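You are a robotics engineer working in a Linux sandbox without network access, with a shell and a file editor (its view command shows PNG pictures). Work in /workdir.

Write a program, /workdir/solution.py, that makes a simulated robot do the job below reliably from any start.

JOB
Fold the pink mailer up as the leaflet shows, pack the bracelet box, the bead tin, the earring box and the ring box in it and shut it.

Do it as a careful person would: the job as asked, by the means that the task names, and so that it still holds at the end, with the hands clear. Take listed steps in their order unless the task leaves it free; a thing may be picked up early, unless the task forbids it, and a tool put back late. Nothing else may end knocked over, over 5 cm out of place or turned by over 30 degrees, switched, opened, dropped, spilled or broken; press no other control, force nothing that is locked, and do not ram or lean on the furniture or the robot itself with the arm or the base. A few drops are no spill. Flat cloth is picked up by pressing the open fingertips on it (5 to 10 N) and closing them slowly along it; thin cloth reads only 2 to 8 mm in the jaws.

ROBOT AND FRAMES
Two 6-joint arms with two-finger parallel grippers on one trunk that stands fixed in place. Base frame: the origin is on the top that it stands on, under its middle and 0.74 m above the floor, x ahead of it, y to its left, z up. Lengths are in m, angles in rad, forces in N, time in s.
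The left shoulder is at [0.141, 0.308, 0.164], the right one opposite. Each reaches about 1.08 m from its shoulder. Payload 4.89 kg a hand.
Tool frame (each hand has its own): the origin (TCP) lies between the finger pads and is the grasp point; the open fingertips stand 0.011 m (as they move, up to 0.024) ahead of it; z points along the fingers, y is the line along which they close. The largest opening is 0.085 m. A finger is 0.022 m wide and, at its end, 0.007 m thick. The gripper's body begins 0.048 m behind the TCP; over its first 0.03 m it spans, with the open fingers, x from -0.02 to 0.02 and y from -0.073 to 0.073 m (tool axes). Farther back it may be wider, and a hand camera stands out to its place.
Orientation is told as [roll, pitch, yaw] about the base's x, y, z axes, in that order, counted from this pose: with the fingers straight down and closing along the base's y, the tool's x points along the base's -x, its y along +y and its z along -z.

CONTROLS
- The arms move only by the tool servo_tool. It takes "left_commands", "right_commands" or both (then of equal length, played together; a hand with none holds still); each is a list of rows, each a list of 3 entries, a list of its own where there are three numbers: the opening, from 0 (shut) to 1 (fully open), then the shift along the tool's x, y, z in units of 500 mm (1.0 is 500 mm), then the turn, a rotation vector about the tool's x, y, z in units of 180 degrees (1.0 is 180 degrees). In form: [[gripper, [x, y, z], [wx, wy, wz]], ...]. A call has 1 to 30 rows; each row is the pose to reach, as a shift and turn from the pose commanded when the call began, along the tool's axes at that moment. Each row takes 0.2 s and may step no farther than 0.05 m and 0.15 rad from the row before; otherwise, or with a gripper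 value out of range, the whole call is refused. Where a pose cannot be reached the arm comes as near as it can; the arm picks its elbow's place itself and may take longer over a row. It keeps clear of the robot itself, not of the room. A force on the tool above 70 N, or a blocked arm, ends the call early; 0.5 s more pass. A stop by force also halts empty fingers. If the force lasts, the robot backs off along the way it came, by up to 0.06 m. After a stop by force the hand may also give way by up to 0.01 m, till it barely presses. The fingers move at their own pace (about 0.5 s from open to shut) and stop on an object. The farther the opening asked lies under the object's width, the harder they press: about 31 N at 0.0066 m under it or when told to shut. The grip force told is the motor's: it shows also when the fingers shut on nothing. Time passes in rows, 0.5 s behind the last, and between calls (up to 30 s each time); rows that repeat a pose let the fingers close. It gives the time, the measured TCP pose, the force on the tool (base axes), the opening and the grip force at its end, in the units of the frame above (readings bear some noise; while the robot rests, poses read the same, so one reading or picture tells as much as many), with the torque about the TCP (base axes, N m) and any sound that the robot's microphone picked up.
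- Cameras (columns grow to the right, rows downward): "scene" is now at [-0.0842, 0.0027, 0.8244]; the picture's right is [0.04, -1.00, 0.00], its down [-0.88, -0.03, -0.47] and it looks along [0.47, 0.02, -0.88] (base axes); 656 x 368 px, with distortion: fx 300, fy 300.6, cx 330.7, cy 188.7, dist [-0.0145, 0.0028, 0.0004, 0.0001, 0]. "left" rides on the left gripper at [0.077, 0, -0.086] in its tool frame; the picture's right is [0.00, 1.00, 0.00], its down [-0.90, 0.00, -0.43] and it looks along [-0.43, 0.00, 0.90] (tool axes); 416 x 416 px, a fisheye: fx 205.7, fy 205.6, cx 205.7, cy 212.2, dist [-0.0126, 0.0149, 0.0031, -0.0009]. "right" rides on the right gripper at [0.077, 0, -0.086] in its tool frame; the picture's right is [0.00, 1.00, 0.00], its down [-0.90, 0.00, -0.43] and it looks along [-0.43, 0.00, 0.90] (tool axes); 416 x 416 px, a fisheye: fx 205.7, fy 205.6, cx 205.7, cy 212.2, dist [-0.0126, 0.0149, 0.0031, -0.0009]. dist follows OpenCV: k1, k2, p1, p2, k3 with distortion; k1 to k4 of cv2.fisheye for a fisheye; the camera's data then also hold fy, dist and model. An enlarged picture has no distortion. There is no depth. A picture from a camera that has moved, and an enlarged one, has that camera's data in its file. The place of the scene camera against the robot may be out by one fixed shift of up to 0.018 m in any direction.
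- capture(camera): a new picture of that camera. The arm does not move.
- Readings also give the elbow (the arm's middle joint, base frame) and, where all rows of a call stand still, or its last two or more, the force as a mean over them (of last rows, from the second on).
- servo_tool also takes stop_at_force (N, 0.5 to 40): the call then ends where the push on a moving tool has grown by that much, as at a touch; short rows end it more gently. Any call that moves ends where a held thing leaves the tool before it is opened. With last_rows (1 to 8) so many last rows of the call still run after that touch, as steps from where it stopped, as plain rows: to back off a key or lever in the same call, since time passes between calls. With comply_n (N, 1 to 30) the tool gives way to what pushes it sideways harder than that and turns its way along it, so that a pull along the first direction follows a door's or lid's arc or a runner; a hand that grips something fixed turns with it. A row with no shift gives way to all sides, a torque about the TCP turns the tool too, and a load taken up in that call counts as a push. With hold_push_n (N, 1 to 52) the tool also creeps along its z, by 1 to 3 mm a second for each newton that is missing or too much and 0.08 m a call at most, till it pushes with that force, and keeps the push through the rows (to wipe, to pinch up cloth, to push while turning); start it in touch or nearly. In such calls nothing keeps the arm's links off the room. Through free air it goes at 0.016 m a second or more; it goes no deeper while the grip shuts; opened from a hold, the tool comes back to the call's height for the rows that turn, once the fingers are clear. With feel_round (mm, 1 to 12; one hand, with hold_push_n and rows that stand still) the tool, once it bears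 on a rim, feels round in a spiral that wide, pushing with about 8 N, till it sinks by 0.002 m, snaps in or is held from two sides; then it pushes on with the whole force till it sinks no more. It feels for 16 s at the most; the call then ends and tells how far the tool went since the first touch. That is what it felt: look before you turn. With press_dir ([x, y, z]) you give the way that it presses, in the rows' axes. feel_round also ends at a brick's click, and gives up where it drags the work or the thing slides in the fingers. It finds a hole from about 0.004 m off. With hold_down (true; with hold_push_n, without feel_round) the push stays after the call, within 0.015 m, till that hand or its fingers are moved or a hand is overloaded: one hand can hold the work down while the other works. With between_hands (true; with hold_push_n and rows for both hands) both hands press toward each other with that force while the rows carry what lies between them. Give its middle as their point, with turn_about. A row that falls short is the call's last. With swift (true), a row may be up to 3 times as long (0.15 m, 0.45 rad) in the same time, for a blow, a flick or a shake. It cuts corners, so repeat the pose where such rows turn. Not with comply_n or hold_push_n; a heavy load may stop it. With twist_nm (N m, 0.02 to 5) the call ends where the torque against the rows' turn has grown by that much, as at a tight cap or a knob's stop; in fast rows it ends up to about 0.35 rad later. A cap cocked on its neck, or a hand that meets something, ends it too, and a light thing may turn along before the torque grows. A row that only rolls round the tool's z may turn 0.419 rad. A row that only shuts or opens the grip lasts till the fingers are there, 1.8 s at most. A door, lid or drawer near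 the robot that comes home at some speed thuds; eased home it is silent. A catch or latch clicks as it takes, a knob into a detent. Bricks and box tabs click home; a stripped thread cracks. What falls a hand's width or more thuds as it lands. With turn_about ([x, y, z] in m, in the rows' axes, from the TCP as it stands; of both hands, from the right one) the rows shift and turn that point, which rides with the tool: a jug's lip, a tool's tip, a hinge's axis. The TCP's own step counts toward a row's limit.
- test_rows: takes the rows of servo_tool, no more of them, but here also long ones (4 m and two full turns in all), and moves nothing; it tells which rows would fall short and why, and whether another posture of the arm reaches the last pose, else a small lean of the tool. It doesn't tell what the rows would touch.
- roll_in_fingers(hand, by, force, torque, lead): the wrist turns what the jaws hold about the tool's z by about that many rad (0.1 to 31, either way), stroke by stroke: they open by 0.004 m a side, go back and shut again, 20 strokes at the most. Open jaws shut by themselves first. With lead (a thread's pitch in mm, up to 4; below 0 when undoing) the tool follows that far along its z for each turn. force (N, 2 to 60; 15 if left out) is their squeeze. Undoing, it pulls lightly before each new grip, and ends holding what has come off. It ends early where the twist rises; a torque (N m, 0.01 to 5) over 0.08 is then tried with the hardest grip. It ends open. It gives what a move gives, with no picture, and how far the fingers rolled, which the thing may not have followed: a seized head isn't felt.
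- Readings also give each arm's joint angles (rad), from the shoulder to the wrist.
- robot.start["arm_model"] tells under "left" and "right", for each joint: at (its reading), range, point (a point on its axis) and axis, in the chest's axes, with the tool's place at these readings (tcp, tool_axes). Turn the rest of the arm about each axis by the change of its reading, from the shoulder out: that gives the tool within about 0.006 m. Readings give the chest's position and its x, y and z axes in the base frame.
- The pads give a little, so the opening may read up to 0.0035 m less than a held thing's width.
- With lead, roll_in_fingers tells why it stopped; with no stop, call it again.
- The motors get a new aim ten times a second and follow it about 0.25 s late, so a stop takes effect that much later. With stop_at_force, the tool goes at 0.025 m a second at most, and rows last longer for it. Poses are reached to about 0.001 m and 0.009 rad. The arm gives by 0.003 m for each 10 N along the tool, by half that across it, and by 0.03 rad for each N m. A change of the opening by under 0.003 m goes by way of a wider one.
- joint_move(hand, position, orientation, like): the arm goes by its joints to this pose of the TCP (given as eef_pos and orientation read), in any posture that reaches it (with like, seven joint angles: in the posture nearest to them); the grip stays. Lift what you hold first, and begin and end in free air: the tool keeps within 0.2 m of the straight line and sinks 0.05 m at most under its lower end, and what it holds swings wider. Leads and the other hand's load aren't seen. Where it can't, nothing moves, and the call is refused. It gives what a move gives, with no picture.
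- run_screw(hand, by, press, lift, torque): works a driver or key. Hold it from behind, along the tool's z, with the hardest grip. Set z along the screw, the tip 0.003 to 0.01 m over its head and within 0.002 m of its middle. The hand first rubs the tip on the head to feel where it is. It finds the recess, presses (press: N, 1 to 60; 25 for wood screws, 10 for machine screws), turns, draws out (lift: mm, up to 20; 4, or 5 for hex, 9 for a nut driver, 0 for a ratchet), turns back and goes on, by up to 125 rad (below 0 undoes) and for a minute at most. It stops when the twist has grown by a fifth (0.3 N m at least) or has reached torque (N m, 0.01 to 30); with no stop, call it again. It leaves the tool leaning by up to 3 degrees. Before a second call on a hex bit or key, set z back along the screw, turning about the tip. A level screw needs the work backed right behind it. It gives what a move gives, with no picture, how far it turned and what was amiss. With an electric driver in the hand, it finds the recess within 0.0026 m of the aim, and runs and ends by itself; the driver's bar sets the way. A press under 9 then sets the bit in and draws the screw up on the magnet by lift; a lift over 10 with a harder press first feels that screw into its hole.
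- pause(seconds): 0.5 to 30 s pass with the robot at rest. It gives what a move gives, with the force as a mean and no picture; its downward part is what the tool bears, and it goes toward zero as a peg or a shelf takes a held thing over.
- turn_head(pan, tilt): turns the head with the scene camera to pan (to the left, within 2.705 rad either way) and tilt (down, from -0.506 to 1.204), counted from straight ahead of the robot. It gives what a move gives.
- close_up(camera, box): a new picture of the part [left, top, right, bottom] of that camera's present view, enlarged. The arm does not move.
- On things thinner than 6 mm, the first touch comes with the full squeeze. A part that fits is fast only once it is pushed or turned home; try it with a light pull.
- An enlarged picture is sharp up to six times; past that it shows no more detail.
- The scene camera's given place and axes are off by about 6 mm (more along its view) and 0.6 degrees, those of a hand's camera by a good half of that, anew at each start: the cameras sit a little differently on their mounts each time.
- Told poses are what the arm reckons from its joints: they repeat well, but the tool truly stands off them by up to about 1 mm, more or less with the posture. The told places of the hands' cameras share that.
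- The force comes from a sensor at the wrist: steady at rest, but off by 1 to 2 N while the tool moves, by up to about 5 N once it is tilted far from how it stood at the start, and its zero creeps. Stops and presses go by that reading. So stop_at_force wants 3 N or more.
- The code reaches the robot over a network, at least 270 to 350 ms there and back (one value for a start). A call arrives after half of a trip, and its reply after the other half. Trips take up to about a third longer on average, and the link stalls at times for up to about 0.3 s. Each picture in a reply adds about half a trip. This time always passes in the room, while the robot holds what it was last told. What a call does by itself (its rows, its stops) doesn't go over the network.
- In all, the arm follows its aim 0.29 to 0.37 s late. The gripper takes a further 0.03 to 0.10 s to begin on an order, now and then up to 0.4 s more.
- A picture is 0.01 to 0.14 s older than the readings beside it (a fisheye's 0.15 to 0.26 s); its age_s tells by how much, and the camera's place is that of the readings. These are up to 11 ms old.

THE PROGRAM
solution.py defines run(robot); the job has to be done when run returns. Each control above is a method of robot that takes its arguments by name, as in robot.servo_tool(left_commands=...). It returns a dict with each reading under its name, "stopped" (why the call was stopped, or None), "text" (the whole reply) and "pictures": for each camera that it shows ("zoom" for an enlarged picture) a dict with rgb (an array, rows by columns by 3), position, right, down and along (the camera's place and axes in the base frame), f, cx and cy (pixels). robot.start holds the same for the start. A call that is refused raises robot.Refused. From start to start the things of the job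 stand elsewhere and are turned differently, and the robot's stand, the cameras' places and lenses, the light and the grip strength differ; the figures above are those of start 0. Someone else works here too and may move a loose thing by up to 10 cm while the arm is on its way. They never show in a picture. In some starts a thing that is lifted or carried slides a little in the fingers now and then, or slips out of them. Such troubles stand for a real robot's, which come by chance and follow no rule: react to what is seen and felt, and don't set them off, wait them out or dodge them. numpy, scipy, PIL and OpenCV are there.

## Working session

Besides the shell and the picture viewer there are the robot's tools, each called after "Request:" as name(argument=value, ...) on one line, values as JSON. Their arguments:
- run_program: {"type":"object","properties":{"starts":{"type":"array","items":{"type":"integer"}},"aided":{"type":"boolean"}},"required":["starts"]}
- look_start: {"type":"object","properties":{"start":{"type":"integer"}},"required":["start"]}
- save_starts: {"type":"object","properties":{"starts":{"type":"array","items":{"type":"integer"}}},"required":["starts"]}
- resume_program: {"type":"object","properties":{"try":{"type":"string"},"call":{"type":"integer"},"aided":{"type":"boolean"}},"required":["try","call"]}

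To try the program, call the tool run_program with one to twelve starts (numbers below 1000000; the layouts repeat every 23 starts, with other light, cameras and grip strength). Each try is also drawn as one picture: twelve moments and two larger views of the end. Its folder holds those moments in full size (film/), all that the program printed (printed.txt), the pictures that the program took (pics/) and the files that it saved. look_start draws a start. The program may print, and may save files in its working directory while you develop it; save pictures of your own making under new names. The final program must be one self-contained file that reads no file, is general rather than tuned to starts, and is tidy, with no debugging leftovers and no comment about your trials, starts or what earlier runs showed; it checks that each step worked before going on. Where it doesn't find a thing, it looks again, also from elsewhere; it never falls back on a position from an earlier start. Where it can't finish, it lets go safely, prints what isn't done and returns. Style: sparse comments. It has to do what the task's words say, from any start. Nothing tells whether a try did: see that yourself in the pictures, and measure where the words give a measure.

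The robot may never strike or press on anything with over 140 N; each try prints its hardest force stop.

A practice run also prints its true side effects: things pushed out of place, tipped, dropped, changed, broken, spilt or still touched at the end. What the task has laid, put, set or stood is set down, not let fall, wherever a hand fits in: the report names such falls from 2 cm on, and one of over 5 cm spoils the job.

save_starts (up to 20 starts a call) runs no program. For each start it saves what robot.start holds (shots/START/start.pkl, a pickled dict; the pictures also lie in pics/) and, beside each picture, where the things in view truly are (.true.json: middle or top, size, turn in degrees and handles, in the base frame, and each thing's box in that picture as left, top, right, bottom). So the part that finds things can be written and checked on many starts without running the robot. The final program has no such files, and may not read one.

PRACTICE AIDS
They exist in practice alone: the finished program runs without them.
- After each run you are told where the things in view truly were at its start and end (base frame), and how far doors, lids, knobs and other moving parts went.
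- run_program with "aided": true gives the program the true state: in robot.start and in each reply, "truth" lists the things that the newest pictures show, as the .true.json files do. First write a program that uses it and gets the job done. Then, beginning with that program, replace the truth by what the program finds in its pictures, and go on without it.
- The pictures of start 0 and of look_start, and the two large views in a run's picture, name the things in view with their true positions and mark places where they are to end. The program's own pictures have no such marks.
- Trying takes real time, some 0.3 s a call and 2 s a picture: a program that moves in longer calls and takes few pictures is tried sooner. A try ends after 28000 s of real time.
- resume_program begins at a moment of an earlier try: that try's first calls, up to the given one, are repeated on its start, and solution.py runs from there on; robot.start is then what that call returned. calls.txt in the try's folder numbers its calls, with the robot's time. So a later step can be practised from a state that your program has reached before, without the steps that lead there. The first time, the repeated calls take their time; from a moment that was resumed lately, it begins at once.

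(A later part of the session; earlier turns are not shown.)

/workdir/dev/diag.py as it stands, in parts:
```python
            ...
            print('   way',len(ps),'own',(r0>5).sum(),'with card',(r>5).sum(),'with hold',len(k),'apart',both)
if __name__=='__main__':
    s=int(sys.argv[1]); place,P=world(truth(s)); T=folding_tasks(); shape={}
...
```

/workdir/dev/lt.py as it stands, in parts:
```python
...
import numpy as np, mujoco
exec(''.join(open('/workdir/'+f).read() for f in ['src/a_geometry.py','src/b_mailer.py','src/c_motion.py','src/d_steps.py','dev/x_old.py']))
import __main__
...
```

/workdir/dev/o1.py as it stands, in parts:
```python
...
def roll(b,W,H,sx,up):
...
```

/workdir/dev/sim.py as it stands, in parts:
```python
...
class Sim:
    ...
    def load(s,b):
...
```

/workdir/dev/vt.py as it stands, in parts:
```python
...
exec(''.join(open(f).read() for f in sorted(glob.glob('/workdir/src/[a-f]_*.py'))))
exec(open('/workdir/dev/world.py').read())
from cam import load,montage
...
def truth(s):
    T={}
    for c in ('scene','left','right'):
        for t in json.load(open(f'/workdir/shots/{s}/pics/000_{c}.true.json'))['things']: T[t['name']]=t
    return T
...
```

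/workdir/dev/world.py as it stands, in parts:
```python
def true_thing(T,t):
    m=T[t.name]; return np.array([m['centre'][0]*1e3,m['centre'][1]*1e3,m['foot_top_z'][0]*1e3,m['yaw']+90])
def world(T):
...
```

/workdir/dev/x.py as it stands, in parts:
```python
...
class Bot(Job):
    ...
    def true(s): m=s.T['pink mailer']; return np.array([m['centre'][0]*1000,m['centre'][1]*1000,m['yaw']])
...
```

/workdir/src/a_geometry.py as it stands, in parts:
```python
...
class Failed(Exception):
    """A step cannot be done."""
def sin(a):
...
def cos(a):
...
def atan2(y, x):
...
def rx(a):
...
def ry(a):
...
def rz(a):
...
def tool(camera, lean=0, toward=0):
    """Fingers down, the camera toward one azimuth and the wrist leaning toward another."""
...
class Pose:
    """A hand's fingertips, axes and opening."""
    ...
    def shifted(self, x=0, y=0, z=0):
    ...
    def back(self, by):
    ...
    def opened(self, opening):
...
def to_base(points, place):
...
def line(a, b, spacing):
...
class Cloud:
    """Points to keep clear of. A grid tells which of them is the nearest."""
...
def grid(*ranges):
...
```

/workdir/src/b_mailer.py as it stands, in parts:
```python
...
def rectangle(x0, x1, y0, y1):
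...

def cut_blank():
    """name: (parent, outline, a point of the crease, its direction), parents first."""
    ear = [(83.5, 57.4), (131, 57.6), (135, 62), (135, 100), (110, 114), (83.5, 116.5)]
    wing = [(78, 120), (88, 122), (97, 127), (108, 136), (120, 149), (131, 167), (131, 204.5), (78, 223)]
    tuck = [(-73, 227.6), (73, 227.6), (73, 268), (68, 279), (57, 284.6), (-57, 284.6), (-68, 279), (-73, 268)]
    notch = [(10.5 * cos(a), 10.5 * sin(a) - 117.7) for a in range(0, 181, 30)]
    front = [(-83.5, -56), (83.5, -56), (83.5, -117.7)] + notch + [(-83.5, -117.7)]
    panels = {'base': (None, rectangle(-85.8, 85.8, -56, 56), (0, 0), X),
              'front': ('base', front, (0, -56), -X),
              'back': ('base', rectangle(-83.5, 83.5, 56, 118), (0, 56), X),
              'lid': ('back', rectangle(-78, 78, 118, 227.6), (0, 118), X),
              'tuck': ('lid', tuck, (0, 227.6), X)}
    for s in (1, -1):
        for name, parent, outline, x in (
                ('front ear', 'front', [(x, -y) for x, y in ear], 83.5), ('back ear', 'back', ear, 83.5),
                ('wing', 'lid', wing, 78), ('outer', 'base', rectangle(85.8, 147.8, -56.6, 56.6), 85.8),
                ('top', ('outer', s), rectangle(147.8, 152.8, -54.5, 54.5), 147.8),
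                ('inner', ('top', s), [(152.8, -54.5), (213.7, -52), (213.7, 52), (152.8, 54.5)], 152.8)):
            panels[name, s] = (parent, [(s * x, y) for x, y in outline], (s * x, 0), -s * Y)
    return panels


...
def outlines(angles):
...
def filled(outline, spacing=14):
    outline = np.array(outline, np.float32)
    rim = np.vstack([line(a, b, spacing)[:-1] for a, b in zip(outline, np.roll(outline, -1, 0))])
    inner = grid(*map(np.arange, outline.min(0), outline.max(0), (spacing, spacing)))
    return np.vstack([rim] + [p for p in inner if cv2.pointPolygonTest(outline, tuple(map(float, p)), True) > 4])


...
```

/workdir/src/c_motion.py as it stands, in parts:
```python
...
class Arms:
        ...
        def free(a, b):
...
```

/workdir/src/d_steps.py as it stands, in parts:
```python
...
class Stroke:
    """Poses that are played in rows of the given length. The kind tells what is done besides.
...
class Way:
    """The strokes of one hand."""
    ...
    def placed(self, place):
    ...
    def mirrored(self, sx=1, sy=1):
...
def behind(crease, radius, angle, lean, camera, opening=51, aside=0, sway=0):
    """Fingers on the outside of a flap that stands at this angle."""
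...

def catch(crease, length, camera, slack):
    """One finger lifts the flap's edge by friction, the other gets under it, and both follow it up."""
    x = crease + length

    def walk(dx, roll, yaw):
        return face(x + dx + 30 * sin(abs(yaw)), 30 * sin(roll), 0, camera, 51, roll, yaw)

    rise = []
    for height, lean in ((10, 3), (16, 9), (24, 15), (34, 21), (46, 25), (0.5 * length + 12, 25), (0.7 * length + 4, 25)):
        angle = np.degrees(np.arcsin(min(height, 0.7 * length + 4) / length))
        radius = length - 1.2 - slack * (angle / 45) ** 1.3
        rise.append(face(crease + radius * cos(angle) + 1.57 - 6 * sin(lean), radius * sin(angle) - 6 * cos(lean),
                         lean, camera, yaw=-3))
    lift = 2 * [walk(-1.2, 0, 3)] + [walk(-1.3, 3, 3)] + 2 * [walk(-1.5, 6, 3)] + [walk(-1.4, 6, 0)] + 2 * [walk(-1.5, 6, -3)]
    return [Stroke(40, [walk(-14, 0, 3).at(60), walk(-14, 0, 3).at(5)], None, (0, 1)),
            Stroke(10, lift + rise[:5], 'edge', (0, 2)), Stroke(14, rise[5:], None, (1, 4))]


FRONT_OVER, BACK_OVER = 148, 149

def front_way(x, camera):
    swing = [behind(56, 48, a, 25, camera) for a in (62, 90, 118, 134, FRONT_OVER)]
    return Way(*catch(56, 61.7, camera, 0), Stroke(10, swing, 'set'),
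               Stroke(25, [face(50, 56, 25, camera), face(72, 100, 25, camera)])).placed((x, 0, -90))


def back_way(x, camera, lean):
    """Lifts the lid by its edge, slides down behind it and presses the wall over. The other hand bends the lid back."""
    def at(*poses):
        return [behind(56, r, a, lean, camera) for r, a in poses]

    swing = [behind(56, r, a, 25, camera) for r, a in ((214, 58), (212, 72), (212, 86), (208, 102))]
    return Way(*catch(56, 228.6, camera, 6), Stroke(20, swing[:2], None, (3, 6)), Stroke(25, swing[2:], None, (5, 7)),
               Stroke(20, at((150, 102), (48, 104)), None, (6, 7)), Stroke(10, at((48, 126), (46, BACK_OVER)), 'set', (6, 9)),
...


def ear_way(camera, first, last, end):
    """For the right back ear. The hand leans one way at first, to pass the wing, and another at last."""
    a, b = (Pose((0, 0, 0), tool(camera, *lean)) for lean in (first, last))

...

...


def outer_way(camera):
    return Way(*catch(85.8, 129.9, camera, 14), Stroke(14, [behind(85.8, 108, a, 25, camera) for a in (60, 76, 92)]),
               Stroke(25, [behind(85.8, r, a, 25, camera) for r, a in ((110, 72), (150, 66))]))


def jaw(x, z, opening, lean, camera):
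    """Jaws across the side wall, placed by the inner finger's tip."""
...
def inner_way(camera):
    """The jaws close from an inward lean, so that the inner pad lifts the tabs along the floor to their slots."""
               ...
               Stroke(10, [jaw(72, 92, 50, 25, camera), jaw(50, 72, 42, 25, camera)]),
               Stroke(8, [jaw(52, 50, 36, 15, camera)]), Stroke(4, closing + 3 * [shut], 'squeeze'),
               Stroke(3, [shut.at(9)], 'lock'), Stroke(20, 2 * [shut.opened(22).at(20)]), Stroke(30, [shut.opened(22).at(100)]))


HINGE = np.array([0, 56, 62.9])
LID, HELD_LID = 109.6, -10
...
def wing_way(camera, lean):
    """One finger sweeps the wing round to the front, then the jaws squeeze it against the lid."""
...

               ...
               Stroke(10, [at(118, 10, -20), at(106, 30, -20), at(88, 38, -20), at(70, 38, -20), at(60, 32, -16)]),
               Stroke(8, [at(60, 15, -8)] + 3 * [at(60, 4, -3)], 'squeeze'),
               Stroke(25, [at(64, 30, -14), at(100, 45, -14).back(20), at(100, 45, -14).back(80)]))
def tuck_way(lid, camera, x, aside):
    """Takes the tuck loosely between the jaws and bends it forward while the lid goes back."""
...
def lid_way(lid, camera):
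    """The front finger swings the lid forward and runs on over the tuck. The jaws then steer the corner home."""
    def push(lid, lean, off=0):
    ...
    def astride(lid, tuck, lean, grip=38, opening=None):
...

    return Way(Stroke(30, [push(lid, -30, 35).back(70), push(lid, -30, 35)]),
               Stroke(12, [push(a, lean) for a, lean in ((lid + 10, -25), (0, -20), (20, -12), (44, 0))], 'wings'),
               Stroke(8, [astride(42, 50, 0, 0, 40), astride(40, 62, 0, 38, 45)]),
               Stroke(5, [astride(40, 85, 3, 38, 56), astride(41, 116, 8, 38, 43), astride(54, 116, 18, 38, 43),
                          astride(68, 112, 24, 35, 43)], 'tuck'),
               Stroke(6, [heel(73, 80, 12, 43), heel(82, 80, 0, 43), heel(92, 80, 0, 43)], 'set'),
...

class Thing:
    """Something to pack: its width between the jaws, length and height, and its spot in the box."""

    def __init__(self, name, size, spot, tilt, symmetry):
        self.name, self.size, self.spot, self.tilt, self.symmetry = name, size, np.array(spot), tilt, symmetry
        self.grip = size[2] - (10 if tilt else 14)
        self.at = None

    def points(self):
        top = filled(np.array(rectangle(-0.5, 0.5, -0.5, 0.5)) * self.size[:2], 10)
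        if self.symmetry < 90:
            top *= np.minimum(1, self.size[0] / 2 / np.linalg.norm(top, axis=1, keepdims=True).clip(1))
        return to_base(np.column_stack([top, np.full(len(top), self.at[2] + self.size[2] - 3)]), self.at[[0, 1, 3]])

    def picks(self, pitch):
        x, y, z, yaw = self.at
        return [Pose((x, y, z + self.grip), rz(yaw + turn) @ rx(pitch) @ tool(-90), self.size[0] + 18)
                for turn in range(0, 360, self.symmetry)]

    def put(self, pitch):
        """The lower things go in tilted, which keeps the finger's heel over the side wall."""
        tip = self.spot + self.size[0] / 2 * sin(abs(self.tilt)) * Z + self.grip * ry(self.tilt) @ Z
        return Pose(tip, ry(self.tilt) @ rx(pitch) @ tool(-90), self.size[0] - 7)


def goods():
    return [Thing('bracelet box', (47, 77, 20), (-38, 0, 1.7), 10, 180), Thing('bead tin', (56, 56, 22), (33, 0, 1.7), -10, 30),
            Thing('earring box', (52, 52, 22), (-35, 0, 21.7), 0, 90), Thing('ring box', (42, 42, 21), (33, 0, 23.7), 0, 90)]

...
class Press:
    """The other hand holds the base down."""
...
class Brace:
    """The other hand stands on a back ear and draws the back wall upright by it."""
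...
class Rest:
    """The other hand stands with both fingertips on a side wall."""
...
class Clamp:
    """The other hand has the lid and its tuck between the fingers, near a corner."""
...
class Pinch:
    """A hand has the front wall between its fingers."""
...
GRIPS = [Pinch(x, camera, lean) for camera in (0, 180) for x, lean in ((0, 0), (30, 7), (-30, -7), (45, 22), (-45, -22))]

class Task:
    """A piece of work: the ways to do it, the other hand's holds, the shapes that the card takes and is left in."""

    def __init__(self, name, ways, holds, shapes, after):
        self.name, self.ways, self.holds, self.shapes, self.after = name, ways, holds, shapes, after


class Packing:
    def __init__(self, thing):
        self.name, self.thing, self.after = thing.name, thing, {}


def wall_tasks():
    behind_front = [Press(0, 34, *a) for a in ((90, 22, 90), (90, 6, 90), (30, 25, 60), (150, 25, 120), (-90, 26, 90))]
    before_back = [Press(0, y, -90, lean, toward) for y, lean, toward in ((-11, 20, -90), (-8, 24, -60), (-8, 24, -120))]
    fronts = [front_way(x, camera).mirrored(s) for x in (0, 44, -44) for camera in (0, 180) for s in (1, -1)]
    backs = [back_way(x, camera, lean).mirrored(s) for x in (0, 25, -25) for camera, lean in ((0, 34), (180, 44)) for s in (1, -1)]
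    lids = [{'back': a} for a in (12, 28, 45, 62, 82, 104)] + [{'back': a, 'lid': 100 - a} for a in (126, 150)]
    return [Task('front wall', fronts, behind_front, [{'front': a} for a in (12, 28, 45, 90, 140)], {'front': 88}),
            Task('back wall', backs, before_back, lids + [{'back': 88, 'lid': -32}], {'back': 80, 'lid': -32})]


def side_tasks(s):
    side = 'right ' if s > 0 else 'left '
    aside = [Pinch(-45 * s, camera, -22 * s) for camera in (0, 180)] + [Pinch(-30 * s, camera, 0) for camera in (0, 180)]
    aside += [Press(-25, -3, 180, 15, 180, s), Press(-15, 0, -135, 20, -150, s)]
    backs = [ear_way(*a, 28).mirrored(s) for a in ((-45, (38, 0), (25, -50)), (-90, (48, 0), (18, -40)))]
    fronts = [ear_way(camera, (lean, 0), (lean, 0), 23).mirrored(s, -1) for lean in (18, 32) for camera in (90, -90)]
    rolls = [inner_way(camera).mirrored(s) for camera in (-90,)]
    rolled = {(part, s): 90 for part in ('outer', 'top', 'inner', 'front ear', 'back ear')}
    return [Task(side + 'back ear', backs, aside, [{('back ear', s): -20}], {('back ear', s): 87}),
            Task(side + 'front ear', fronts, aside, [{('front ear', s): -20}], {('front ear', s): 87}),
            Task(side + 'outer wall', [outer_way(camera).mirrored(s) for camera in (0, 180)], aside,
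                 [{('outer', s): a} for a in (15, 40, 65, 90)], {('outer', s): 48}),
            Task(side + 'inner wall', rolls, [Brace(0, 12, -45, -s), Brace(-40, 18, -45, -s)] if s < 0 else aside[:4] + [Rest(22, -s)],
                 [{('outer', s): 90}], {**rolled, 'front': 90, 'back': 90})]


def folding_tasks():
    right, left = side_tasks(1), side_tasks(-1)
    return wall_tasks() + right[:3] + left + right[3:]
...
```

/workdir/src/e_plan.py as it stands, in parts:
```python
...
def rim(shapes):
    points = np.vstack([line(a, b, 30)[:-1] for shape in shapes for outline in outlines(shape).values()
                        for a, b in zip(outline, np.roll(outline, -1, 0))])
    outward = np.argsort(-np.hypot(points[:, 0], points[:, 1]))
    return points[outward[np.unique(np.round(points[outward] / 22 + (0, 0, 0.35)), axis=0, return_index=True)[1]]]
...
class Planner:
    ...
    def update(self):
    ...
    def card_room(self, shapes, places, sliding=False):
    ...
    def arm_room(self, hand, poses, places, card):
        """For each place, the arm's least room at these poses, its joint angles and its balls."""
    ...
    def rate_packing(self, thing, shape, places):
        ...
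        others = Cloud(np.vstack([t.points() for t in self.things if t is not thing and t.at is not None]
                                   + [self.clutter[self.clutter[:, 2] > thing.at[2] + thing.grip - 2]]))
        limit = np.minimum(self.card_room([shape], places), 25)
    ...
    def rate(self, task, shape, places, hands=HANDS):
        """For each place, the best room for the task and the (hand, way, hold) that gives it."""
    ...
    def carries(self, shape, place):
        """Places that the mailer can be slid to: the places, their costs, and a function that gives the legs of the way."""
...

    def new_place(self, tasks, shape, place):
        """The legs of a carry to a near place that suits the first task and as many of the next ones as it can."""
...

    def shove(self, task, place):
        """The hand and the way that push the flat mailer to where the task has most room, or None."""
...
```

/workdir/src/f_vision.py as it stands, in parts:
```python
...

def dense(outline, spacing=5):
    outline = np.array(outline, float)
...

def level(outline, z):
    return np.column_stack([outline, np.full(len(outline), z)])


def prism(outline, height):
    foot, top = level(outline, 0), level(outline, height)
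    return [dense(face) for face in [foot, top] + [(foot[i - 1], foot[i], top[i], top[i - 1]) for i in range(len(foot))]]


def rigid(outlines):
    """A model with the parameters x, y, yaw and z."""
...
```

View /workdir/m1.png

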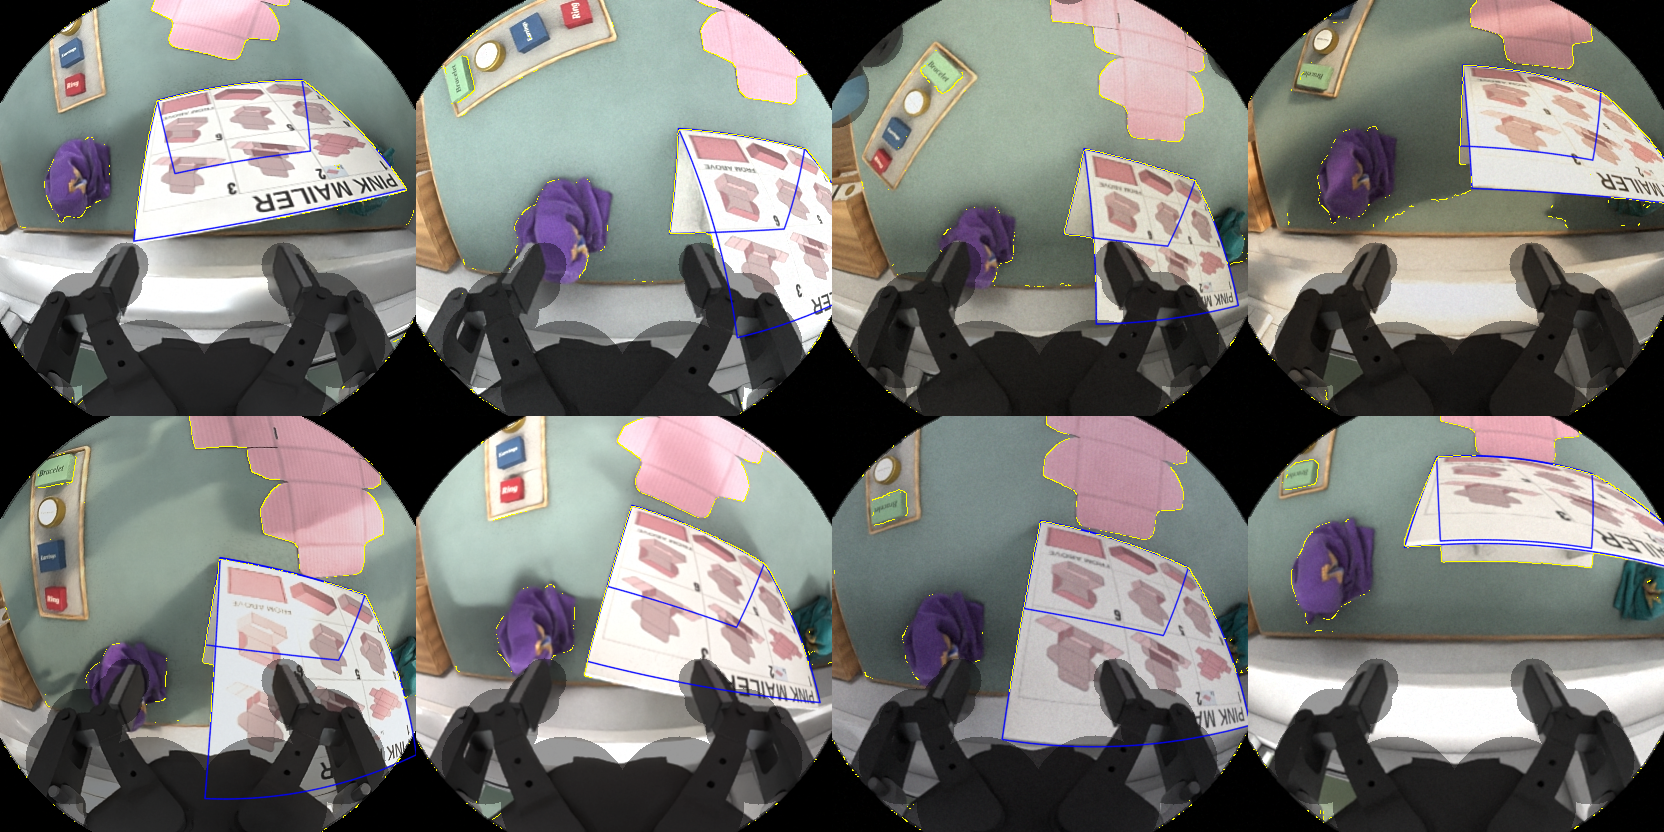

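```bash
cd /workdir; grep -n -B6 -A4 click runs/034_start12/log.txt | cut -c1-200; grep -n -i "stopped\|left the\|reach" runs/034_start12/log.txt runs/037_start12/log.txt runs/026_start1*/log.txt runs/025*/log.txt | cut -c1-260 | head -30; sed -n 1,200p runs/037_start12/log.txt | cut -c1-170 | head -60
```

```text
6-140 follow t450/23 [0 0 1 0] low=49 | l[-188.7   -0.1   47.2] F[ 0.4  0.4 -0.6] w51
7-141 follow t452/30 [0 1 1 0] liw=3 low=87 lwt=4 | l[-118.7   -0.4   81.1] F[ 0.5 -0.  -1.8] w51
8-142 follow t454/37 [1 1 1 1] lbe=90 lfe=90 liw=11 low=90 lwt=66 | l[-70.   -0.2  62.7] F[-0.3  0.1 -0.5] w42
9-143 follow t456/41 [1 1 1 1] liw=20 lwt=95 rbe=89 | l[-70.9  -0.1  44.5] F[1.1 1.  0.8] w36
10-144 follow t460/54 [0 0 1 0] liw=108 lwt=72 | l[-84.2  -0.2  23.4] F[3.6 1.  0.1] w6
11-145 follow t462/60 [0 1 1 0] liw=91 lwt=90 | l[-84.   -0.2  21.5] F[-6.5 -3.9 35. ] w6
12:    > heard: click, click
13-146 follow t464/64 [0 1 1 0]  | l[-84.6  -0.2  19.5] F[-0.3 -0.9 -0.4] w22
14-147 follow t466/67 [0 1 1 0]  | l[-84.1  -0.3  99.9] F[ 0.1 -0.8  0.2] w22
15-148 let_go t467/71 [0 1 1 0]  | r[ 92.2  24.7 116.3] F[ 0.  -0.8 -0.5] w0
16-   place [ 285. -137.  -77.]
--
24-154 follow t482/96 [0 0 1 0] row=49 | r[188.1  -0.3  47.9] F[ 0.4 -1.1 -0.2] w50
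25-155 follow t484/103 [0 0 1 0] riw=3 row=88 rwt=3 | r[117.8   0.1  81.2] F[ 0.4 -1.7 -0.7] w50
26-156 follow t487/110 [0 0 1 0] rfe=90 riw=11 row=90 rwt=65 | r[69.   0.1 63.9] F[ 0.5 -1.7  1. ] w42
27-157 follow t488/117 [0 0 1 0] rwt=101 | r[69.1 -0.1 45.8] F[ 0.1 -0.8  1.6] w36
28-158 follow t493/133 [0 0 1 0] riw=108 rwt=72 | r[83.5  0.9 25.3] F[0.8 1.2 3.1] w6
29-159 follow t495/140 [0 0 1 0] riw=89 rwt=92 | r[83.5  1.6 20.2] F[ 0.4 -4.6 34.6] w6
30:    > heard: click, click
31-160 follow t496/144 [0 0 1 0]  | r[83.3 -0.4 19.9] F[ 0.2 -0.5 -0.6] w22
32-161 follow t498/149 [0 0 1 0]  | r[ 83.3   0.5 100. ] F[ 0.1  0.1 -0.8] w22
33-162 let_go t500/152 [0 0 1 0]  | l[-46.  -56.5  28.6] F[ 0.8  0.2 -1.5] w30
34-163 let_go t501/153 [0 0 1 0]  | l[-72.6 -56.1  93.4] F[ 0.8  0.  -1.1] w30
runs/034_start12/log.txt:90:    > stopped in row 3 (right hand): the held thing left the tool; the commanded pose is now the measured one
runs/034_start12/log.txt:115:    > stopped in row 3 (left hand): the held thing left the tool; the commanded pose is now the measured one
runs/037_start12/log.txt:87:    > stopped in row 3 (left hand): the force on the tool changed by as much as was asked; the commanded pose now lies on the row's line, as far along as the tool got
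runs/037_start12/log.txt:108:    > stopped in row 3 (left hand): the held thing left the tool; the commanded pose is now the measured one
runs/026_start12/log.txt:150:    > stopped in row 3 (left hand): the held thing left the tool; the commanded pose is now the measured one
runs/026_start14/log.txt:47:    > stopped in row 5 (right hand): the force on the tool passed its limit at 70 N (the readings are from after the stop); the commanded pose is now the measured one
runs/026_start14/log.txt:48:FAILED a move fell short: stopped in row 5 (right hand): the force on the tool passed its limit at 70 N (the readings are from after the stop); the commanded pose is now the measured one
runs/025_start3/log.txt:13:    > left hand out of reach, approached as far as the arm can: row 5 (row 5: the arm would meet the other arm; short by 0.01 m and 0.017 rad)
runs/025_start3/log.txt:14:FAILED a move fell short: out of reach
== bracelet box
214 travel t599/4 [0 0 1 0]  | l[-352.8   94.   115.3] F[-0.7 -0.6  1.1] w64
215 look t599/9 [0 0 1 0]  | l[-352.8   94.   115.3] F[-0.7 -0.6  1.1] w64
    > taken
     bracelet box [-352.7   94.1   16. ] -28.0 0
216 pack t601/11 [0 0 1 0]  | l[-352.9   93.3   36.3] F[ 0.  -0.4  1. ] w64
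217 pack t603/12 [0 0 1 0]  | l[-353.1   93.9   15.7] F[-0.1 -0.2  1.4] w64
218 pack t606/15 [0 0 1 0]  | l[-352.5   93.6   17.2] F[-0.7 -0.6  0.7] w46
219 pack t607/18 [0 0 1 0]  | l[-353.    93.3  116. ] F[-0.2 -0.9 -0.4] w46
220 travel t611/24 [0 0 1 0]  | l[-35.9  -0.  116. ] F[-0.8 -0.1  0.3] w46
221 look t611/29 [0 0 1 0]  | l[-35.9  -0.  116. ] F[-0.8 -0.1  0.3] w46
    > taken
     bracelet box [-35.2  -0.5 119. ] -90.0 10
222 pack t613/32 [0 0 1 0]  | l[-36.1  -0.6  26.1] F[-0.3 -0.7  0.9] w46
223 pack t615/35 [0 0 1 0]  | l[-36.5  -0.6  13.6] F[-0.9 -0.9  1.2] w46
224 pack t616/37 [0 0 1 0]  | l[-36.3  -0.2  12.4] F[-0.6 -1.   1.3] w55
225 pack t618/40 [0 0 1 0]  | l[-31.2  -4.3 115.3] F[-0.2 -0.4  1.2] w55
   place [ 267. -143.  -76.]
     bracelet box [-36.4  -1.2  12. ] -91.0 0
     bead tin [-386.4   25.2   17. ] -31.0 0
     earring box [-421.7  -46.3   17. ] -22.0 0
     ring box [-458.1 -117.7   17. ] -30.0 0
== bead tin
228 travel t629/55 [0 0 1 0]  | l[-927.7 -288.4  360.2] F[0.1 0.2 0.3] w55
    > 4.35 times; it has an f, cx and cy of its own
229 travel t633/61 [0 0 1 0]  | r[-386.7   25.3  115. ] F[ 0.  -0.3  0.4] w74
230 look t633/66 [0 0 1 0]  | r[-386.7   25.3  115. ] F[ 0.  -0.3  0.4] w74
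    > taken
     bead tin [-386.4   25.2   17. ] -31.0 0
231 pack t635/68 [0 0 1 0]  | r[-387.4   25.9   40.2] F[ 0.4 -0.6  0.3] w74
232 pack t637/70 [0 0 1 0]  | r[-387.1   25.9   17.6] F[ 0.2 -0.3  0.3] w74
233 pack t639/74 [0 0 1 0]  | r[-386.7   25.4   19.4] F[-0.3 -0.8 -0.5] w56
234 pack t641/77 [0 0 1 0]  | r[-386.7   25.2  116. ] F[ 0.  -0.7 -0.5] w56
235 travel t645/82 [0 0 1 0]  | r[ 30.5  -0.1 115.1] F[0.3 0.3 0.6] w56
236 look t645/87 [0 0 1 0]  | r[ 30.5  -0.1 115.1] F[0.3 0.3 0.6] w56
    > taken
     bead tin [ 29.3  -2.2 117. ] -91.0 10
237 pack t647/90 [0 0 1 0]  | r[29.6 -0.3 27.8] F[0.4 0.8 0.2] w56
238 pack t649/92 [0 0 1 0]  | r[29.7  0.3 16. ] F[0.2 1.1 0.6] w56
239 pack t650/95 [0 0 1 0]  | r[30.   0.4 14.2] F[-0.1  1.2  0.9] w64
240 pack t652/97 [0 0 1 0]  | r[ 25.6  -4.7 113.6] F[ 0.5  1.  -0.1] w64
   place [ 267. -143.  -76.]
     bracelet box [-44.6  -1.2  12. ] -89.0 0
     bead tin [30.6 -1.4 13. ] -91.0 0
     earring box [-421.7  -46.3   17. ] -22.0 0
     ring box [-458.1 -117.7   17. ] -30.0 0
== earring box
242 travel t657/107 [0 0 1 0]  | r[-422.5  -46.   114.7] F[ 0.2 -0.3  0.1] w70
    > 4.35 times; it has an f, cx and cy of its own
243 look t657/113 [0 0 1 0]  | r[-422.5  -46.   114.7] F[ 0.2 -0.3  0.1] w70
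    > taken
     earring box [-421.7  -46.3   17. ] -22.0 0
244 pack t659/114 [0 0 1 0]  | r[-423.3  -45.8   36. ] F[-0.2 -0.4 -0.3] w70
245 pack t661/117 [0 0 1 0]  | r[-422.2  -46.    13.4] F[ 0.2 -0.5  0.3] w70
246 pack t662/119 [0 0 1 0]  | r[-423.   -45.3   14.5] F[ 0.4 -0.3 -0.6] w51
247 pack t664/123 [0 0 1 0]  | r[-422.4  -46.1  115.4] F[ 0.2 -0.5 -0.5] w51
248 travel t668/129 [0 0 1 0]  | r[-35.8   0.1 114.9] F[-0.4 -0.   0.5] w51
249 look t668/134 [0 0 1 0]  | r[-35.8   0.1 114.9] F[-0.4 -0.   0.5] w51
    > taken
     earring box [-35.2  -0.5 122. ] -90.0 0
```

```bash
cd /workdir; cp -r src bak/src_038pre; python3 - <<'EOF'
s=open('src/d_steps.py').read()
def rep(a,b,n=1):
    global s
    assert s.count(a)>=1,a
    s=s.replace(a,b)
rep('''def catch(crease, length, camera, slack):
    """One finger lifts the flap's edge by friction, the other gets under it, and both follow it up."""''',
'''def catch(crease, length, camera, slack, raised):
    """One finger lifts the flap's edge by friction, the other gets under it, and both follow it up.
    A flap that is raised already is met from outside."""''')
rep('''    return [Stroke(40, [walk(-14, 0, 3).at(60), walk(-14, 0, 3).at(5)], None, (0, 1)),
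            Stroke(10, lift + rise[:5], 'edge', (0, 2)), Stroke(14, rise[5:], None, (1, 4))]
''','''    if raised:
        first = [Stroke(30, [rise[2].shifted(20).back(60), rise[2].shifted(20)], None, (0, 1)), Stroke(10, rise[2:5], None, (0, 2))]
    else:
        first = [Stroke(40, [walk(-14, 0, 3).at(60), walk(-14, 0, 3).at(5)], None, (0, 1)), Stroke(10, lift + rise[:5], 'edge', (0, 2))]
    return first + [Stroke(14, rise[5:], None, (1, 4))]
''')
rep("def front_way(x, camera):","def front_way(x, camera, raised):")
rep("catch(56, 61.7, camera, 0)","catch(56, 61.7, camera, 0, raised)")
a=s.index("def back_way("); b=s.index("def ear_way(")
s=s[:a]+'''def back_way(x, camera, lean, raised):
    """Lifts the lid by its edge, slides down behind it and presses the wall over. The other hand bends the lid back."""
    def at(*poses):
        return [behind(56, r, a, lean, camera, aside=np.clip(x, -25, 25) - x) for r, a in poses]

    swing = [behind(56, r, a, 25, camera) for r, a in ((214, 58), (212, 72), (212, 86), (208, 102))]
    return Way(*catch(56, 228.6, camera, 6, raised), Stroke(20, swing[:2], None, (3, 6)), Stroke(25, swing[2:], None, (5, 7)),
               Stroke(20, at((150, 102), (48, 104)), None, (6, 7)), Stroke(10, at((48, 120)), None, (6, 8)),
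               Stroke(4, at((48, 126), (46, BACK_OVER)), 'set', (7, 9)),
               Stroke(20, at((50, 100), (85, 38), (140, 26)), None, (9, 10))).placed((np.clip(x, -25, 25), 0, 90))


'''+s[b:]
rep("def outer_way(camera):","def outer_way(camera, raised):")
rep("catch(85.8, 129.9, camera, 14)","catch(85.8, 129.9, camera, 14, raised)")
rep("Stroke(8, [jaw(52, 50, 36, 15, camera)]), Stroke(4, closing + 3 * [shut], 'squeeze'),\n               Stroke(3, [shut.at(9)], 'lock'), Stroke(20, 2 * [shut.opened(22).at(20)]), Stroke(30, [shut.opened(22).at(100)]))",
    "Stroke(8, [jaw(52, 50, 36, 15, camera)]), Stroke(4, closing + 3 * [shut]), Stroke(3, [shut.at(9)]),\n               Stroke(20, 2 * [shut.opened(22).at(20)], 'locked'), Stroke(30, [shut.opened(22).at(100)]))")
rep("Stroke(8, [at(60, 15, -8)] + 3 * [at(60, 4, -3)], 'squeeze')","Stroke(8, [at(60, 15, -8)] + 3 * [at(60, 4, -3)])")
rep('''    return Way(Stroke(30, [push(lid, -30, 35).back(70), push(lid, -30, 35)]),
               Stroke(12, [push(a, lean) for a, lean in ((lid + 10, -25), (0, -20), (20, -12), (44, 0))], 'wings'),''',
'''    swing = [push(a, np.interp(a, (-20, 0, 20, 44), (-25, -20, -12, 0))) for a in (lid + 10, 0, 20) if lid < a < 44] + [push(44, 0)]
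    first = push(lid, np.interp(lid, (-20, 44), (-30, 0)), 35)
    return Way(Stroke(30, [first.back(70), first]), Stroke(12, swing),''')
rep("astride(68, 112, 24, 35, 43)], 'tuck')","astride(68, 112, 24, 35, 43)])")
a=s.index("class Thing:"); b=s.index("def goods(")
s=s[:a]+'''class Thing:
    """Something to pack: its width between the jaws, length and height, and its spot in the box.
    at: its x, y, yaw and the height of its foot, while it is known to lie outside."""

    def __init__(self, name, size, spot, tilt, symmetry):
        self.name, self.size, self.spot, self.tilt, self.symmetry = name, size, np.array(spot), tilt, symmetry
        self.grip, self.round = size[2] - (10 if tilt else 14), symmetry < 90
        circle = [(cos(a), sin(a)) for a in range(0, 360, 18)]
        self.outline = np.array(circle if self.round else rectangle(-1, 1, -1, 1)) * size[:2] / 2
        self.at, self.packed = None, False

    def points(self):
        return to_base(level(filled(self.outline, 10), self.at[3] + self.size[2] - 3), self.at)

    def picks(self, pitch):
        x, y, yaw, z = self.at
        return [Pose((x, y, z + self.grip), rz(yaw + turn) @ rx(pitch) @ tool(-90), self.size[0] + 18)
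                for turn in range(0, 360, self.symmetry)]

    def put(self, pitch):
        """The lower things go in tilted, which keeps the finger's heel over the side wall."""
        tip = self.spot + self.size[0] / 2 * sin(abs(self.tilt)) * Z + self.grip * ry(self.tilt) @ Z
        return Pose(tip, ry(self.tilt) @ rx(pitch) @ tool(-90), self.size[0] - 7)


'''+s[b:]
rep("(-35, 0, 21.7)","(-33, 0, 21.7)")
a=s.index("class Task:")
s=s[:a]+'''class Task:
    """A piece of work: the ways to do it, the other hand's holds, the shapes that the card takes and is left in.
    It is done when the first crease of the shape after has that share of its angle."""

    def __init__(self, name, ways, holds, shapes, after, share=0.65):
        self.name, self.ways, self.holds, self.shapes, self.after = name, ways, holds, shapes, after
        self.crease = next(iter(after))
        self.least = share * after[self.crease]

    def done(self, shape):
        return shape.get(self.crease, 0) >= self.least


class Packing:
    def __init__(self, thing):
        self.name, self.thing, self.after = thing.name, thing, {}

    def done(self, shape):
        return self.thing.packed


def wall_tasks(shape):
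    behind_front = [Press(0, 34, *a) for a in ((90, 22, 90), (90, 6, 90), (30, 25, 60), (150, 25, 120), (-90, 26, 90))]
    before_back = [Press(x, y, -90, lean, toward) for x in (0, 35, -35)
                   for y, lean, toward in ((-11, 20, -90), (-8, 24, -60), (-8, 24, -120), (-14, 17, -45), (-14, 17, -135))]
    fronts = [front_way(x, camera, shape.get('front', 0) > 30).mirrored(s) for x in (0, 44, -44) for camera in (0, 180) for s in (1, -1)]
    backs = [back_way(x, camera, lean, shape.get('back', 0) > 14).mirrored(s)
             for x in (0, 25, -25, 45, -45) for camera, lean in ((0, 34), (180, 44)) for s in (1, -1)]
    lids = [{'back': a} for a in (12, 28, 45, 62, 82, 104)] + [{'back': a, 'lid': 100 - a} for a in (126, 150)]
    return [Task('front wall', fronts, behind_front, [{'front': a} for a in (12, 28, 45, 90, 140)], {'front': 88}),
            Task('back wall', backs, before_back, lids + [{'back': 88, 'lid': -32}], {'back': 80, 'lid': -32})]


def side_tasks(shape, s):
    side = 'right ' if s > 0 else 'left '
    aside = [Pinch(-45 * s, camera, -22 * s) for camera in (0, 180)] + [Pinch(-30 * s, camera, 0) for camera in (0, 180)]
    aside += [Press(-25, -3, 180, 15, 180, s), Press(-15, 0, -135, 20, -150, s)]
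    backs = [ear_way(*a, 28).mirrored(s) for a in ((-45, (38, 0), (25, -50)), (-90, (48, 0), (18, -40)))]
    fronts = [ear_way(camera, (lean, 0), (lean, 0), 23).mirrored(s, -1) for lean in (18, 32) for camera in (90, -90)]
    outers = [outer_way(camera, shape.get(('outer', s), 0) > 18).mirrored(s) for camera in (0, 180)]
    steady = [Brace(0, 12, -45, -s), Brace(-40, 18, -45, -s)] if s < 0 else aside[:4] + [Rest(22, -s)]
    rolled = {(part, s): 90 for part in ('inner', 'top', 'outer', 'front ear', 'back ear')}
    return [Task(side + 'back ear', backs, aside, [{('back ear', s): -20}], {('back ear', s): 87}, 0.55),
            Task(side + 'front ear', fronts, aside, [{('front ear', s): -20}], {('front ear', s): 87}, 0.55),
            Task(side + 'outer wall', outers, aside, [{('outer', s): a} for a in (15, 40, 65, 90)], {('outer', s): 46}, 0.6),
            Task(side + 'inner wall', [inner_way(-90).mirrored(s)], steady, [{('outer', s): 90}], {**rolled, 'front': 90, 'back': 90}, 0.99)]


def lid_angle(shape):
    """How far the lid leans forward, seen from where its hinge is in the finished box."""
    end = outlines({**shape, 'back': max(shape.get('back', 0), 86)})['lid'][2] - HINGE
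    return atan2(-end[1], end[2])


def closing_tasks(lid, things):
    pinches = [Pinch(45 * s, camera, 22 * s) for s in (1, -1) for camera in (0, 180)]
    rests = [Rest(22, s) for s in (1, -1)]
    wings = [Task(side + ' wing', [wing_way(camera, 40).mirrored(s) for camera in (0, 180)], [Clamp(lid, camera, -s) for camera in (0, 180)],
                  [{'back': 90, 'lid': HELD_LID, ('wing', s): a} for a in (0, 90)], {('wing', s): 90, 'lid': -23})
             for side, s in (('right', 1), ('left', -1))]
    tucks = [tuck_way(lid, camera, x, 0.6 * x) for x in (0, 25, -25) for camera in (0, 180)]
    tuck = Task('tuck', tucks, rests + pinches, [{'lid': -50, 'tuck': 90}], {'tuck': 45, 'lid': -30}, 0.55)
    shut = Task('lid', [lid_way(lid, camera) for camera in (0, 180)], rests, [{'lid': 0}, {'lid': 45}], {'lid': 90, 'tuck': 90}, 0.92)
    return wings + [tuck] + [Packing(thing) for thing in things] + [shut]


def open_tasks(shape, things):
    """What is still to do, in the leaflet's order."""
    sides = [task for pair in zip(side_tasks(shape, 1), side_tasks(shape, -1)) for task in pair]
    sides = [sides[i] for i in (0, 2, 1, 3, 4, 5, 7, 6)]
    return [task for task in wall_tasks(shape) + sides + closing_tasks(lid_angle(shape), things) if not task.done(shape)]
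'''
open('src/d_steps.py','w').write(s)

s=open('src/b_mailer.py').read()
rep('''def cut_blank():''','''def level(outline, z):
    return np.column_stack([outline, np.full(len(outline), z)])


def dense(outline, spacing=5):
    outline = np.array(outline, float)
    return np.vstack([line(a, b, spacing)[:-1] for a, b in zip(outline, np.roll(outline, -1, 0))])


def cut_blank():''')
rep('''    rim = np.vstack([line(a, b, spacing)[:-1] for a, b in zip(outline, np.roll(outline, -1, 0))])
''','')
rep("np.vstack([rim] + [p for p","np.vstack([dense(outline, spacing)] + [p for p")
open('src/b_mailer.py','w').write(s)
s=open('src/f_vision.py').read()
a=s.index('def dense('); b=s.index('def prism(')
s=s[:a]+s[b:]
open('src/f_vision.py','w').write(s)
s=open('src/e_plan.py').read()
rep('''    points = np.vstack([line(a, b, 30)[:-1] for shape in shapes for outline in outlines(shape).values()
                        for a, b in zip(outline, np.roll(outline, -1, 0))])
''','''    points = np.vstack([dense(outline, 30) for shape in shapes for outline in outlines(shape).values()])
''')
rep("thing.at[2] + thing.grip","thing.at[3] + thing.grip")
open('src/e_plan.py','w').write(s)
s=open('dev/world.py').read()
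rep("m['foot_top_z'][0]*1e3,m['yaw']+90","m['yaw']+90,m['foot_top_z'][0]*1e3")
open('dev/world.py','w').write(s)
EOF
grep -n "def folding_tasks" -A3 bak/src_037/d_steps.py
```

```text
311:def folding_tasks():
312-    right, left = side_tasks(1), side_tasks(-1)
313-    return wall_tasks() + right[:3] + left + right[3:]
314-
```

```bash
cd /workdir; python3 - <<'EOF'
s=open('src/d_steps.py').read()
def rep(a,b,n=1):
    global s
    assert s.count(a)>=1,a
    s=s.replace(a,b)
rep("steady = [Brace(0, 12, -45, -s), Brace(-40, 18, -45, -s)] if s < 0 else aside[:4] + [Rest(22, -s)]",
    "steady = aside[:4] + [Rest(22, -s)] if locked(shape, -s) else [Brace(0, 12, -45, -s), Brace(-40, 18, -45, -s)]")
rep('''def wall_tasks(shape):''','''def locked(shape, side):
    return shape.get(('inner', side), 0) == 90


def wall_tasks(shape):''')
a=s.index("def open_tasks(")
s=s[:a]+'''def open_steps(shape, things):
    """What is still to do, in the leaflet's order. The order within a step is free."""
    (front, back), right, left = wall_tasks(shape), side_tasks(shape, 1), side_tasks(shape, -1)
    closing = closing_tasks(lid_angle(shape), things)
    steps = [[front], [back], right[:2] + left[:2], [left[2], right[2]], [left[3], right[3]], closing[:2]]
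    steps = [[task for task in step if not task.done(shape)] for step in steps + [[task] for task in closing[2:]]]
    return [step for step in steps if step]
'''
open('src/d_steps.py','w').write(s)
s=open('src/e_plan.py').read()
a=s.index("    def new_place("); b=s.index("    def shove(")
s=s[:a]+'''    def new_place(self, steps, shape, place):
        """The legs of a carry to a near place that suits the first task and as many of the next ones as it can."""
        first = steps[0][0]
        places, cost, legs = self.carries(shape, place)
        order = np.argsort(cost)[:np.isfinite(cost).sum()]
        good, room = order[:0], np.full(len(places), 25.)
        for part in np.array_split(order, len(order) // 400 + 1):
            room[part] = self.rate(first, shape, places[part])[0]
            good = np.append(good, part[room[part] > -4])
            if (room[good] > 8).sum() > 150 or (room[good] > 6).any() and cost[part[-1]] > cost[order[0]] + 600:
                break
        if not len(good):
            raise Failed('found no place for the ' + first.name)
        count, left, later = np.zeros(len(places)), good, dict(shape)
        for step in steps:
            suits = np.array([self.rate(task, later, places[left])[0] > 5 for task in step])
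            count[left] += suits.sum(0)
            left = left[suits.all(0)]
            if not len(left):
                break
            for task in step:
                later.update(task.after)
        best = good[np.argmax(25 * np.minimum(room[good], 14) + 90 * count[good] - 0.5 * cost[good])]
        *way, (hand, grip, path) = legs(best)
        if room[best] < 12:
            near = places[best] + grid((0, -7, 7), (0, -7, 7), (0, -3.5, 3.5))
            holding = self.arm_room(hand, [grip.at(shape['front']).opened(34)], near, Cloud(rim([shape])))[0]
            sliding = np.minimum(holding, self.card_room([shape], near, True))
            path[-1] = near[np.argmax(np.where(sliding >= min(1, sliding[0]), self.rate(first, shape, near)[0], -99))]
        return way + [(hand, grip, path)]

'''+s[b:]
open('src/e_plan.py','w').write(s)
EOF
cat > dev/plan.py <<'EOF'
"""planning only, on the true layouts"""
import sys,json,time,glob; import numpy as np
exec(''.join(open(f).read() for f in sorted(glob.glob('/workdir/src/[a-e]_*.py'))))
def truth(s):
    T={}
    for c in ('scene','left','right'):
        for t in json.load(open(f'/workdir/shots/{s}/pics/000_{c}.true.json'))['things']: T[t['name']]=t
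    return T
exec(open('/workdir/dev/world.py').read())
import os; ONLY=int(os.environ.get('N',99))
if __name__=='__main__':
  for s in map(int,sys.argv[1:]):
    t0=time.time(); place,P=world(truth(s)); shape={}; out='%d %s'%(s,place.astype(int)); nc=0
    try:
      for i in range(ONLY):
        steps=open_steps(shape,P.things)
        if not steps: break
        for t in steps[0]:
            r,c=P.rate(t,shape,place[None])
            if r[0]>=2: break
        else:
          t=steps[0][0]
          if i:
            out+='\n    carry'
            for h,g,path in P.new_place(steps,shape,place): place=path[-1]; out+=' %s%d*%d->%s'%(h[0],GRIPS.index(g),len(path),place.astype(int)); nc+=1
          else:
            sh=P.shove(t,place)
            if sh: place=sh[2]; out+=' shove %s->%s'%(sh[0][0],place.astype(int))
        r,c=P.rate(t,shape,place[None])
        out+=' %s:%s%d.%d(%d)'%(''.join(w[0] for w in t.name.split()),*(('-',0,0) if not c[0] else (c[0][0][0],0,c[0][2]) if isinstance(t,Packing) else (c[0][0][0],t.ways.index(c[0][1]),t.holds.index(c[0][2]))),r[0]); shape.update(t.after)
        if isinstance(t,Packing): t.thing.at=None; t.thing.packed=True; P.update()
    except Failed as e: out+=' FAILED %s'%e
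    print(out,'legs',nc,'%.0fs'%(time.time()-t0),flush=True)
EOF
(dev/py dev/plan.py 21 10 0 17 > /tmp/a.txt 2>&1 &) ; dev/py dev/plan.py 1 5 12 20 ; sleep 3; cat /tmp/a.txt
```

```text
1 [  56  175 -106] fw:l9.0(4)
    carry r2*4->[ 116  175 -126] bw:r5.8(14)
    carry l6*12->[116 135 -16] rbe:r0.5(13) rfe:r2.5(21) lfe:l1.0(13)
    carry r8*13->[256 155 104] lbe:r0.2(18) low:r0.2(24)
    carry r4*16->[276 155 254] row:r0.2(15) liw:l0.0(15) riw:r0.4(10)
    carry r8*3->[236 135 254] rw:r0.0(21) lw:l0.0(18) t:l0.0(25) bb:r0.20(21) bt:l0.8(25) eb:l0.8(25) rb:l0.8(25) l:l1.0(10) legs 5 32s
5 [ 96 150 -95] shove l->[ 99 185 -95] fw:l9.0(12)
    carry r2*4->[  92  172 -121] bw:r12.6(12)
    carry r2*11->[ 292  212 -111] rbe:r0.4(22) rfe:r0.4(19) lbe:l1.0(6) lfe:l1.0(6) low:l0.4(21) row:r0.4(22) liw:l0.0(20)
    carry r4*3->[ 272  172 -101] riw:r0.4(19) rw:r0.0(8) lw:l0.0(25) t:l0.0(25) bb:l0.8(18) bt:l0.0(25) eb:r0.32(20) rb:l0.20(13)
    carry r8*4->[232 172 -71] l:l1.0(18) legs 4 37s
12 [ 247 -132   93] fw:l0.2(25)
    carry r9*10->[287   8 183] bw:r5.6(18) rfe:l0.0(8) lbe:l0.0(14) lfe:l2.2(20)
    carry r4*12->[ 287 -152  293] rbe:r1.1(14) low:l0.2(14) row:r0.1(14) liw:l0.0(8) riw:r0.1(14) rw:r0.0(14) lw:l0.0(14) t:l0.0(14) bb:l0.8(14) bt:l0.8(14) eb:r0.8(14) rb:l0.32(14) l:l1.0(13) legs 2 27s
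20 [ 85 157 -73] shove l->[ 67 214 -73] fw:l4.2(8)
    carry r2*9->[ 127  147 -133] bw:r8.8(13)
    carry r4*6->[187 127 -83] rbe:r0.3(25) rfe:r1.3(9)
    carry r4*16->[ 167  147 -233] lbe:r0.2(17) lfe:r1.2(17) low:r0.2(17)
    carry r4*14->[ 267  147 -103] row:r0.2(18) liw:l0.0(15) riw:r0.4(5) lw:l0.0(5) rw:r0.0(22) t:l0.0(25) bb:l0.8(15) bt:l0.8(25) eb:l0.8(25) rb:l0.20(25)
    carry r4*3->[ 247  107 -123] l:r0.1(15) legs 5 35s
21 [ 73 159 -81] shove l->[ 64 210 -81] fw:l9.2(13)
    carry l6*5->[  51  190 -124] bw:r4.6(2)
    carry l6*7->[171 150 -74] rbe:r1.3(13) rfe:r1.3(12)
    carry r3*9->[ 71 130 -14] lbe:l0.4(14) lfe:l3.4(25) row:r1.5(21)
    carry r3*4->[131 110 -14] low:l0.0(24)
    carry r1*11->[ 251  170 -114] liw:l0.0(17) riw:r0.4(8)
    carry r4*3->[231 170 -94] rw:r0.0(18) lw:l0.0(11) t:l0.0(25) bb:l0.8(18) bt:l0.0(25) eb:l0.0(25) rb:l0.8(25)
    carry r8*4->[211 150 -64] l:l1.0(15) legs 7 42s
10 [ 45 178 -72] shove l->[ 33 212 -72] fw:l0.2(4)
    carry r2*8->[  93  172 -128] bw:r0.8(10)
    carry r2*6->[173 132 -78] rbe:r0.3(25) rfe:r1.3(5)
    carry r4*13->[ 106 -114 -155] lbe:l0.5(13) lfe:l2.5(20) low:l1.5(20) row:r0.0(2) liw:l0.0(11)
    carry r4*9->[226  18 -75] riw:r0.0(12) rw:r0.0(25) lw:l1.0(23) t:l0.0(25) bb:l0.8(15) bt:l0.8(25) eb:l0.8(25) rb:l0.8(25)
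    carry r9*3->[226  -1 -95] l:r0.1(18) legs 5 27s
0 [ 221 -152  120] fw:l0.1(-3)
    carry r9*11->[281  48 190] bw:r5.6(18) rfe:l0.0(10) lbe:r0.0(20) lfe:l2.2(20)
    carry r4*12->[ 281 -152  300] rbe:r1.4(13) low:l0.2(6) row:r0.3(14) liw:l0.1(15) riw:r0.4(15) rw:r0.0(15) lw:l0.0(15) t:l1.0(15) bb:l0.8(13) bt:r0.8(13) eb:r0.8(15) rb:r0.8(15) l:l1.0(6) legs 2 26s
17 [  71  172 -111] fw:l9.0(2)
    carry l6*2->[  64  185 -124] bw:r4.6(7)
    carry r0*12->[ 284  205 -114] rbe:r0.4(23) rfe:r0.4(7) lbe:l1.4(6) lfe:l1.4(9) low:l0.4(23) row:r0.4(23) liw:l0.1(23)
    carry r4*3->[ 264  165 -114] riw:r0.4(15) lw:l0.0(16) rw:r0.0(25) t:l0.0(25) bb:r0.32(19) bt:l0.0(25) eb:l0.8(24) rb:l0.8(25)
    carry r4*4->[204 165 -84] l:l1.0(19) legs 4 37s
```

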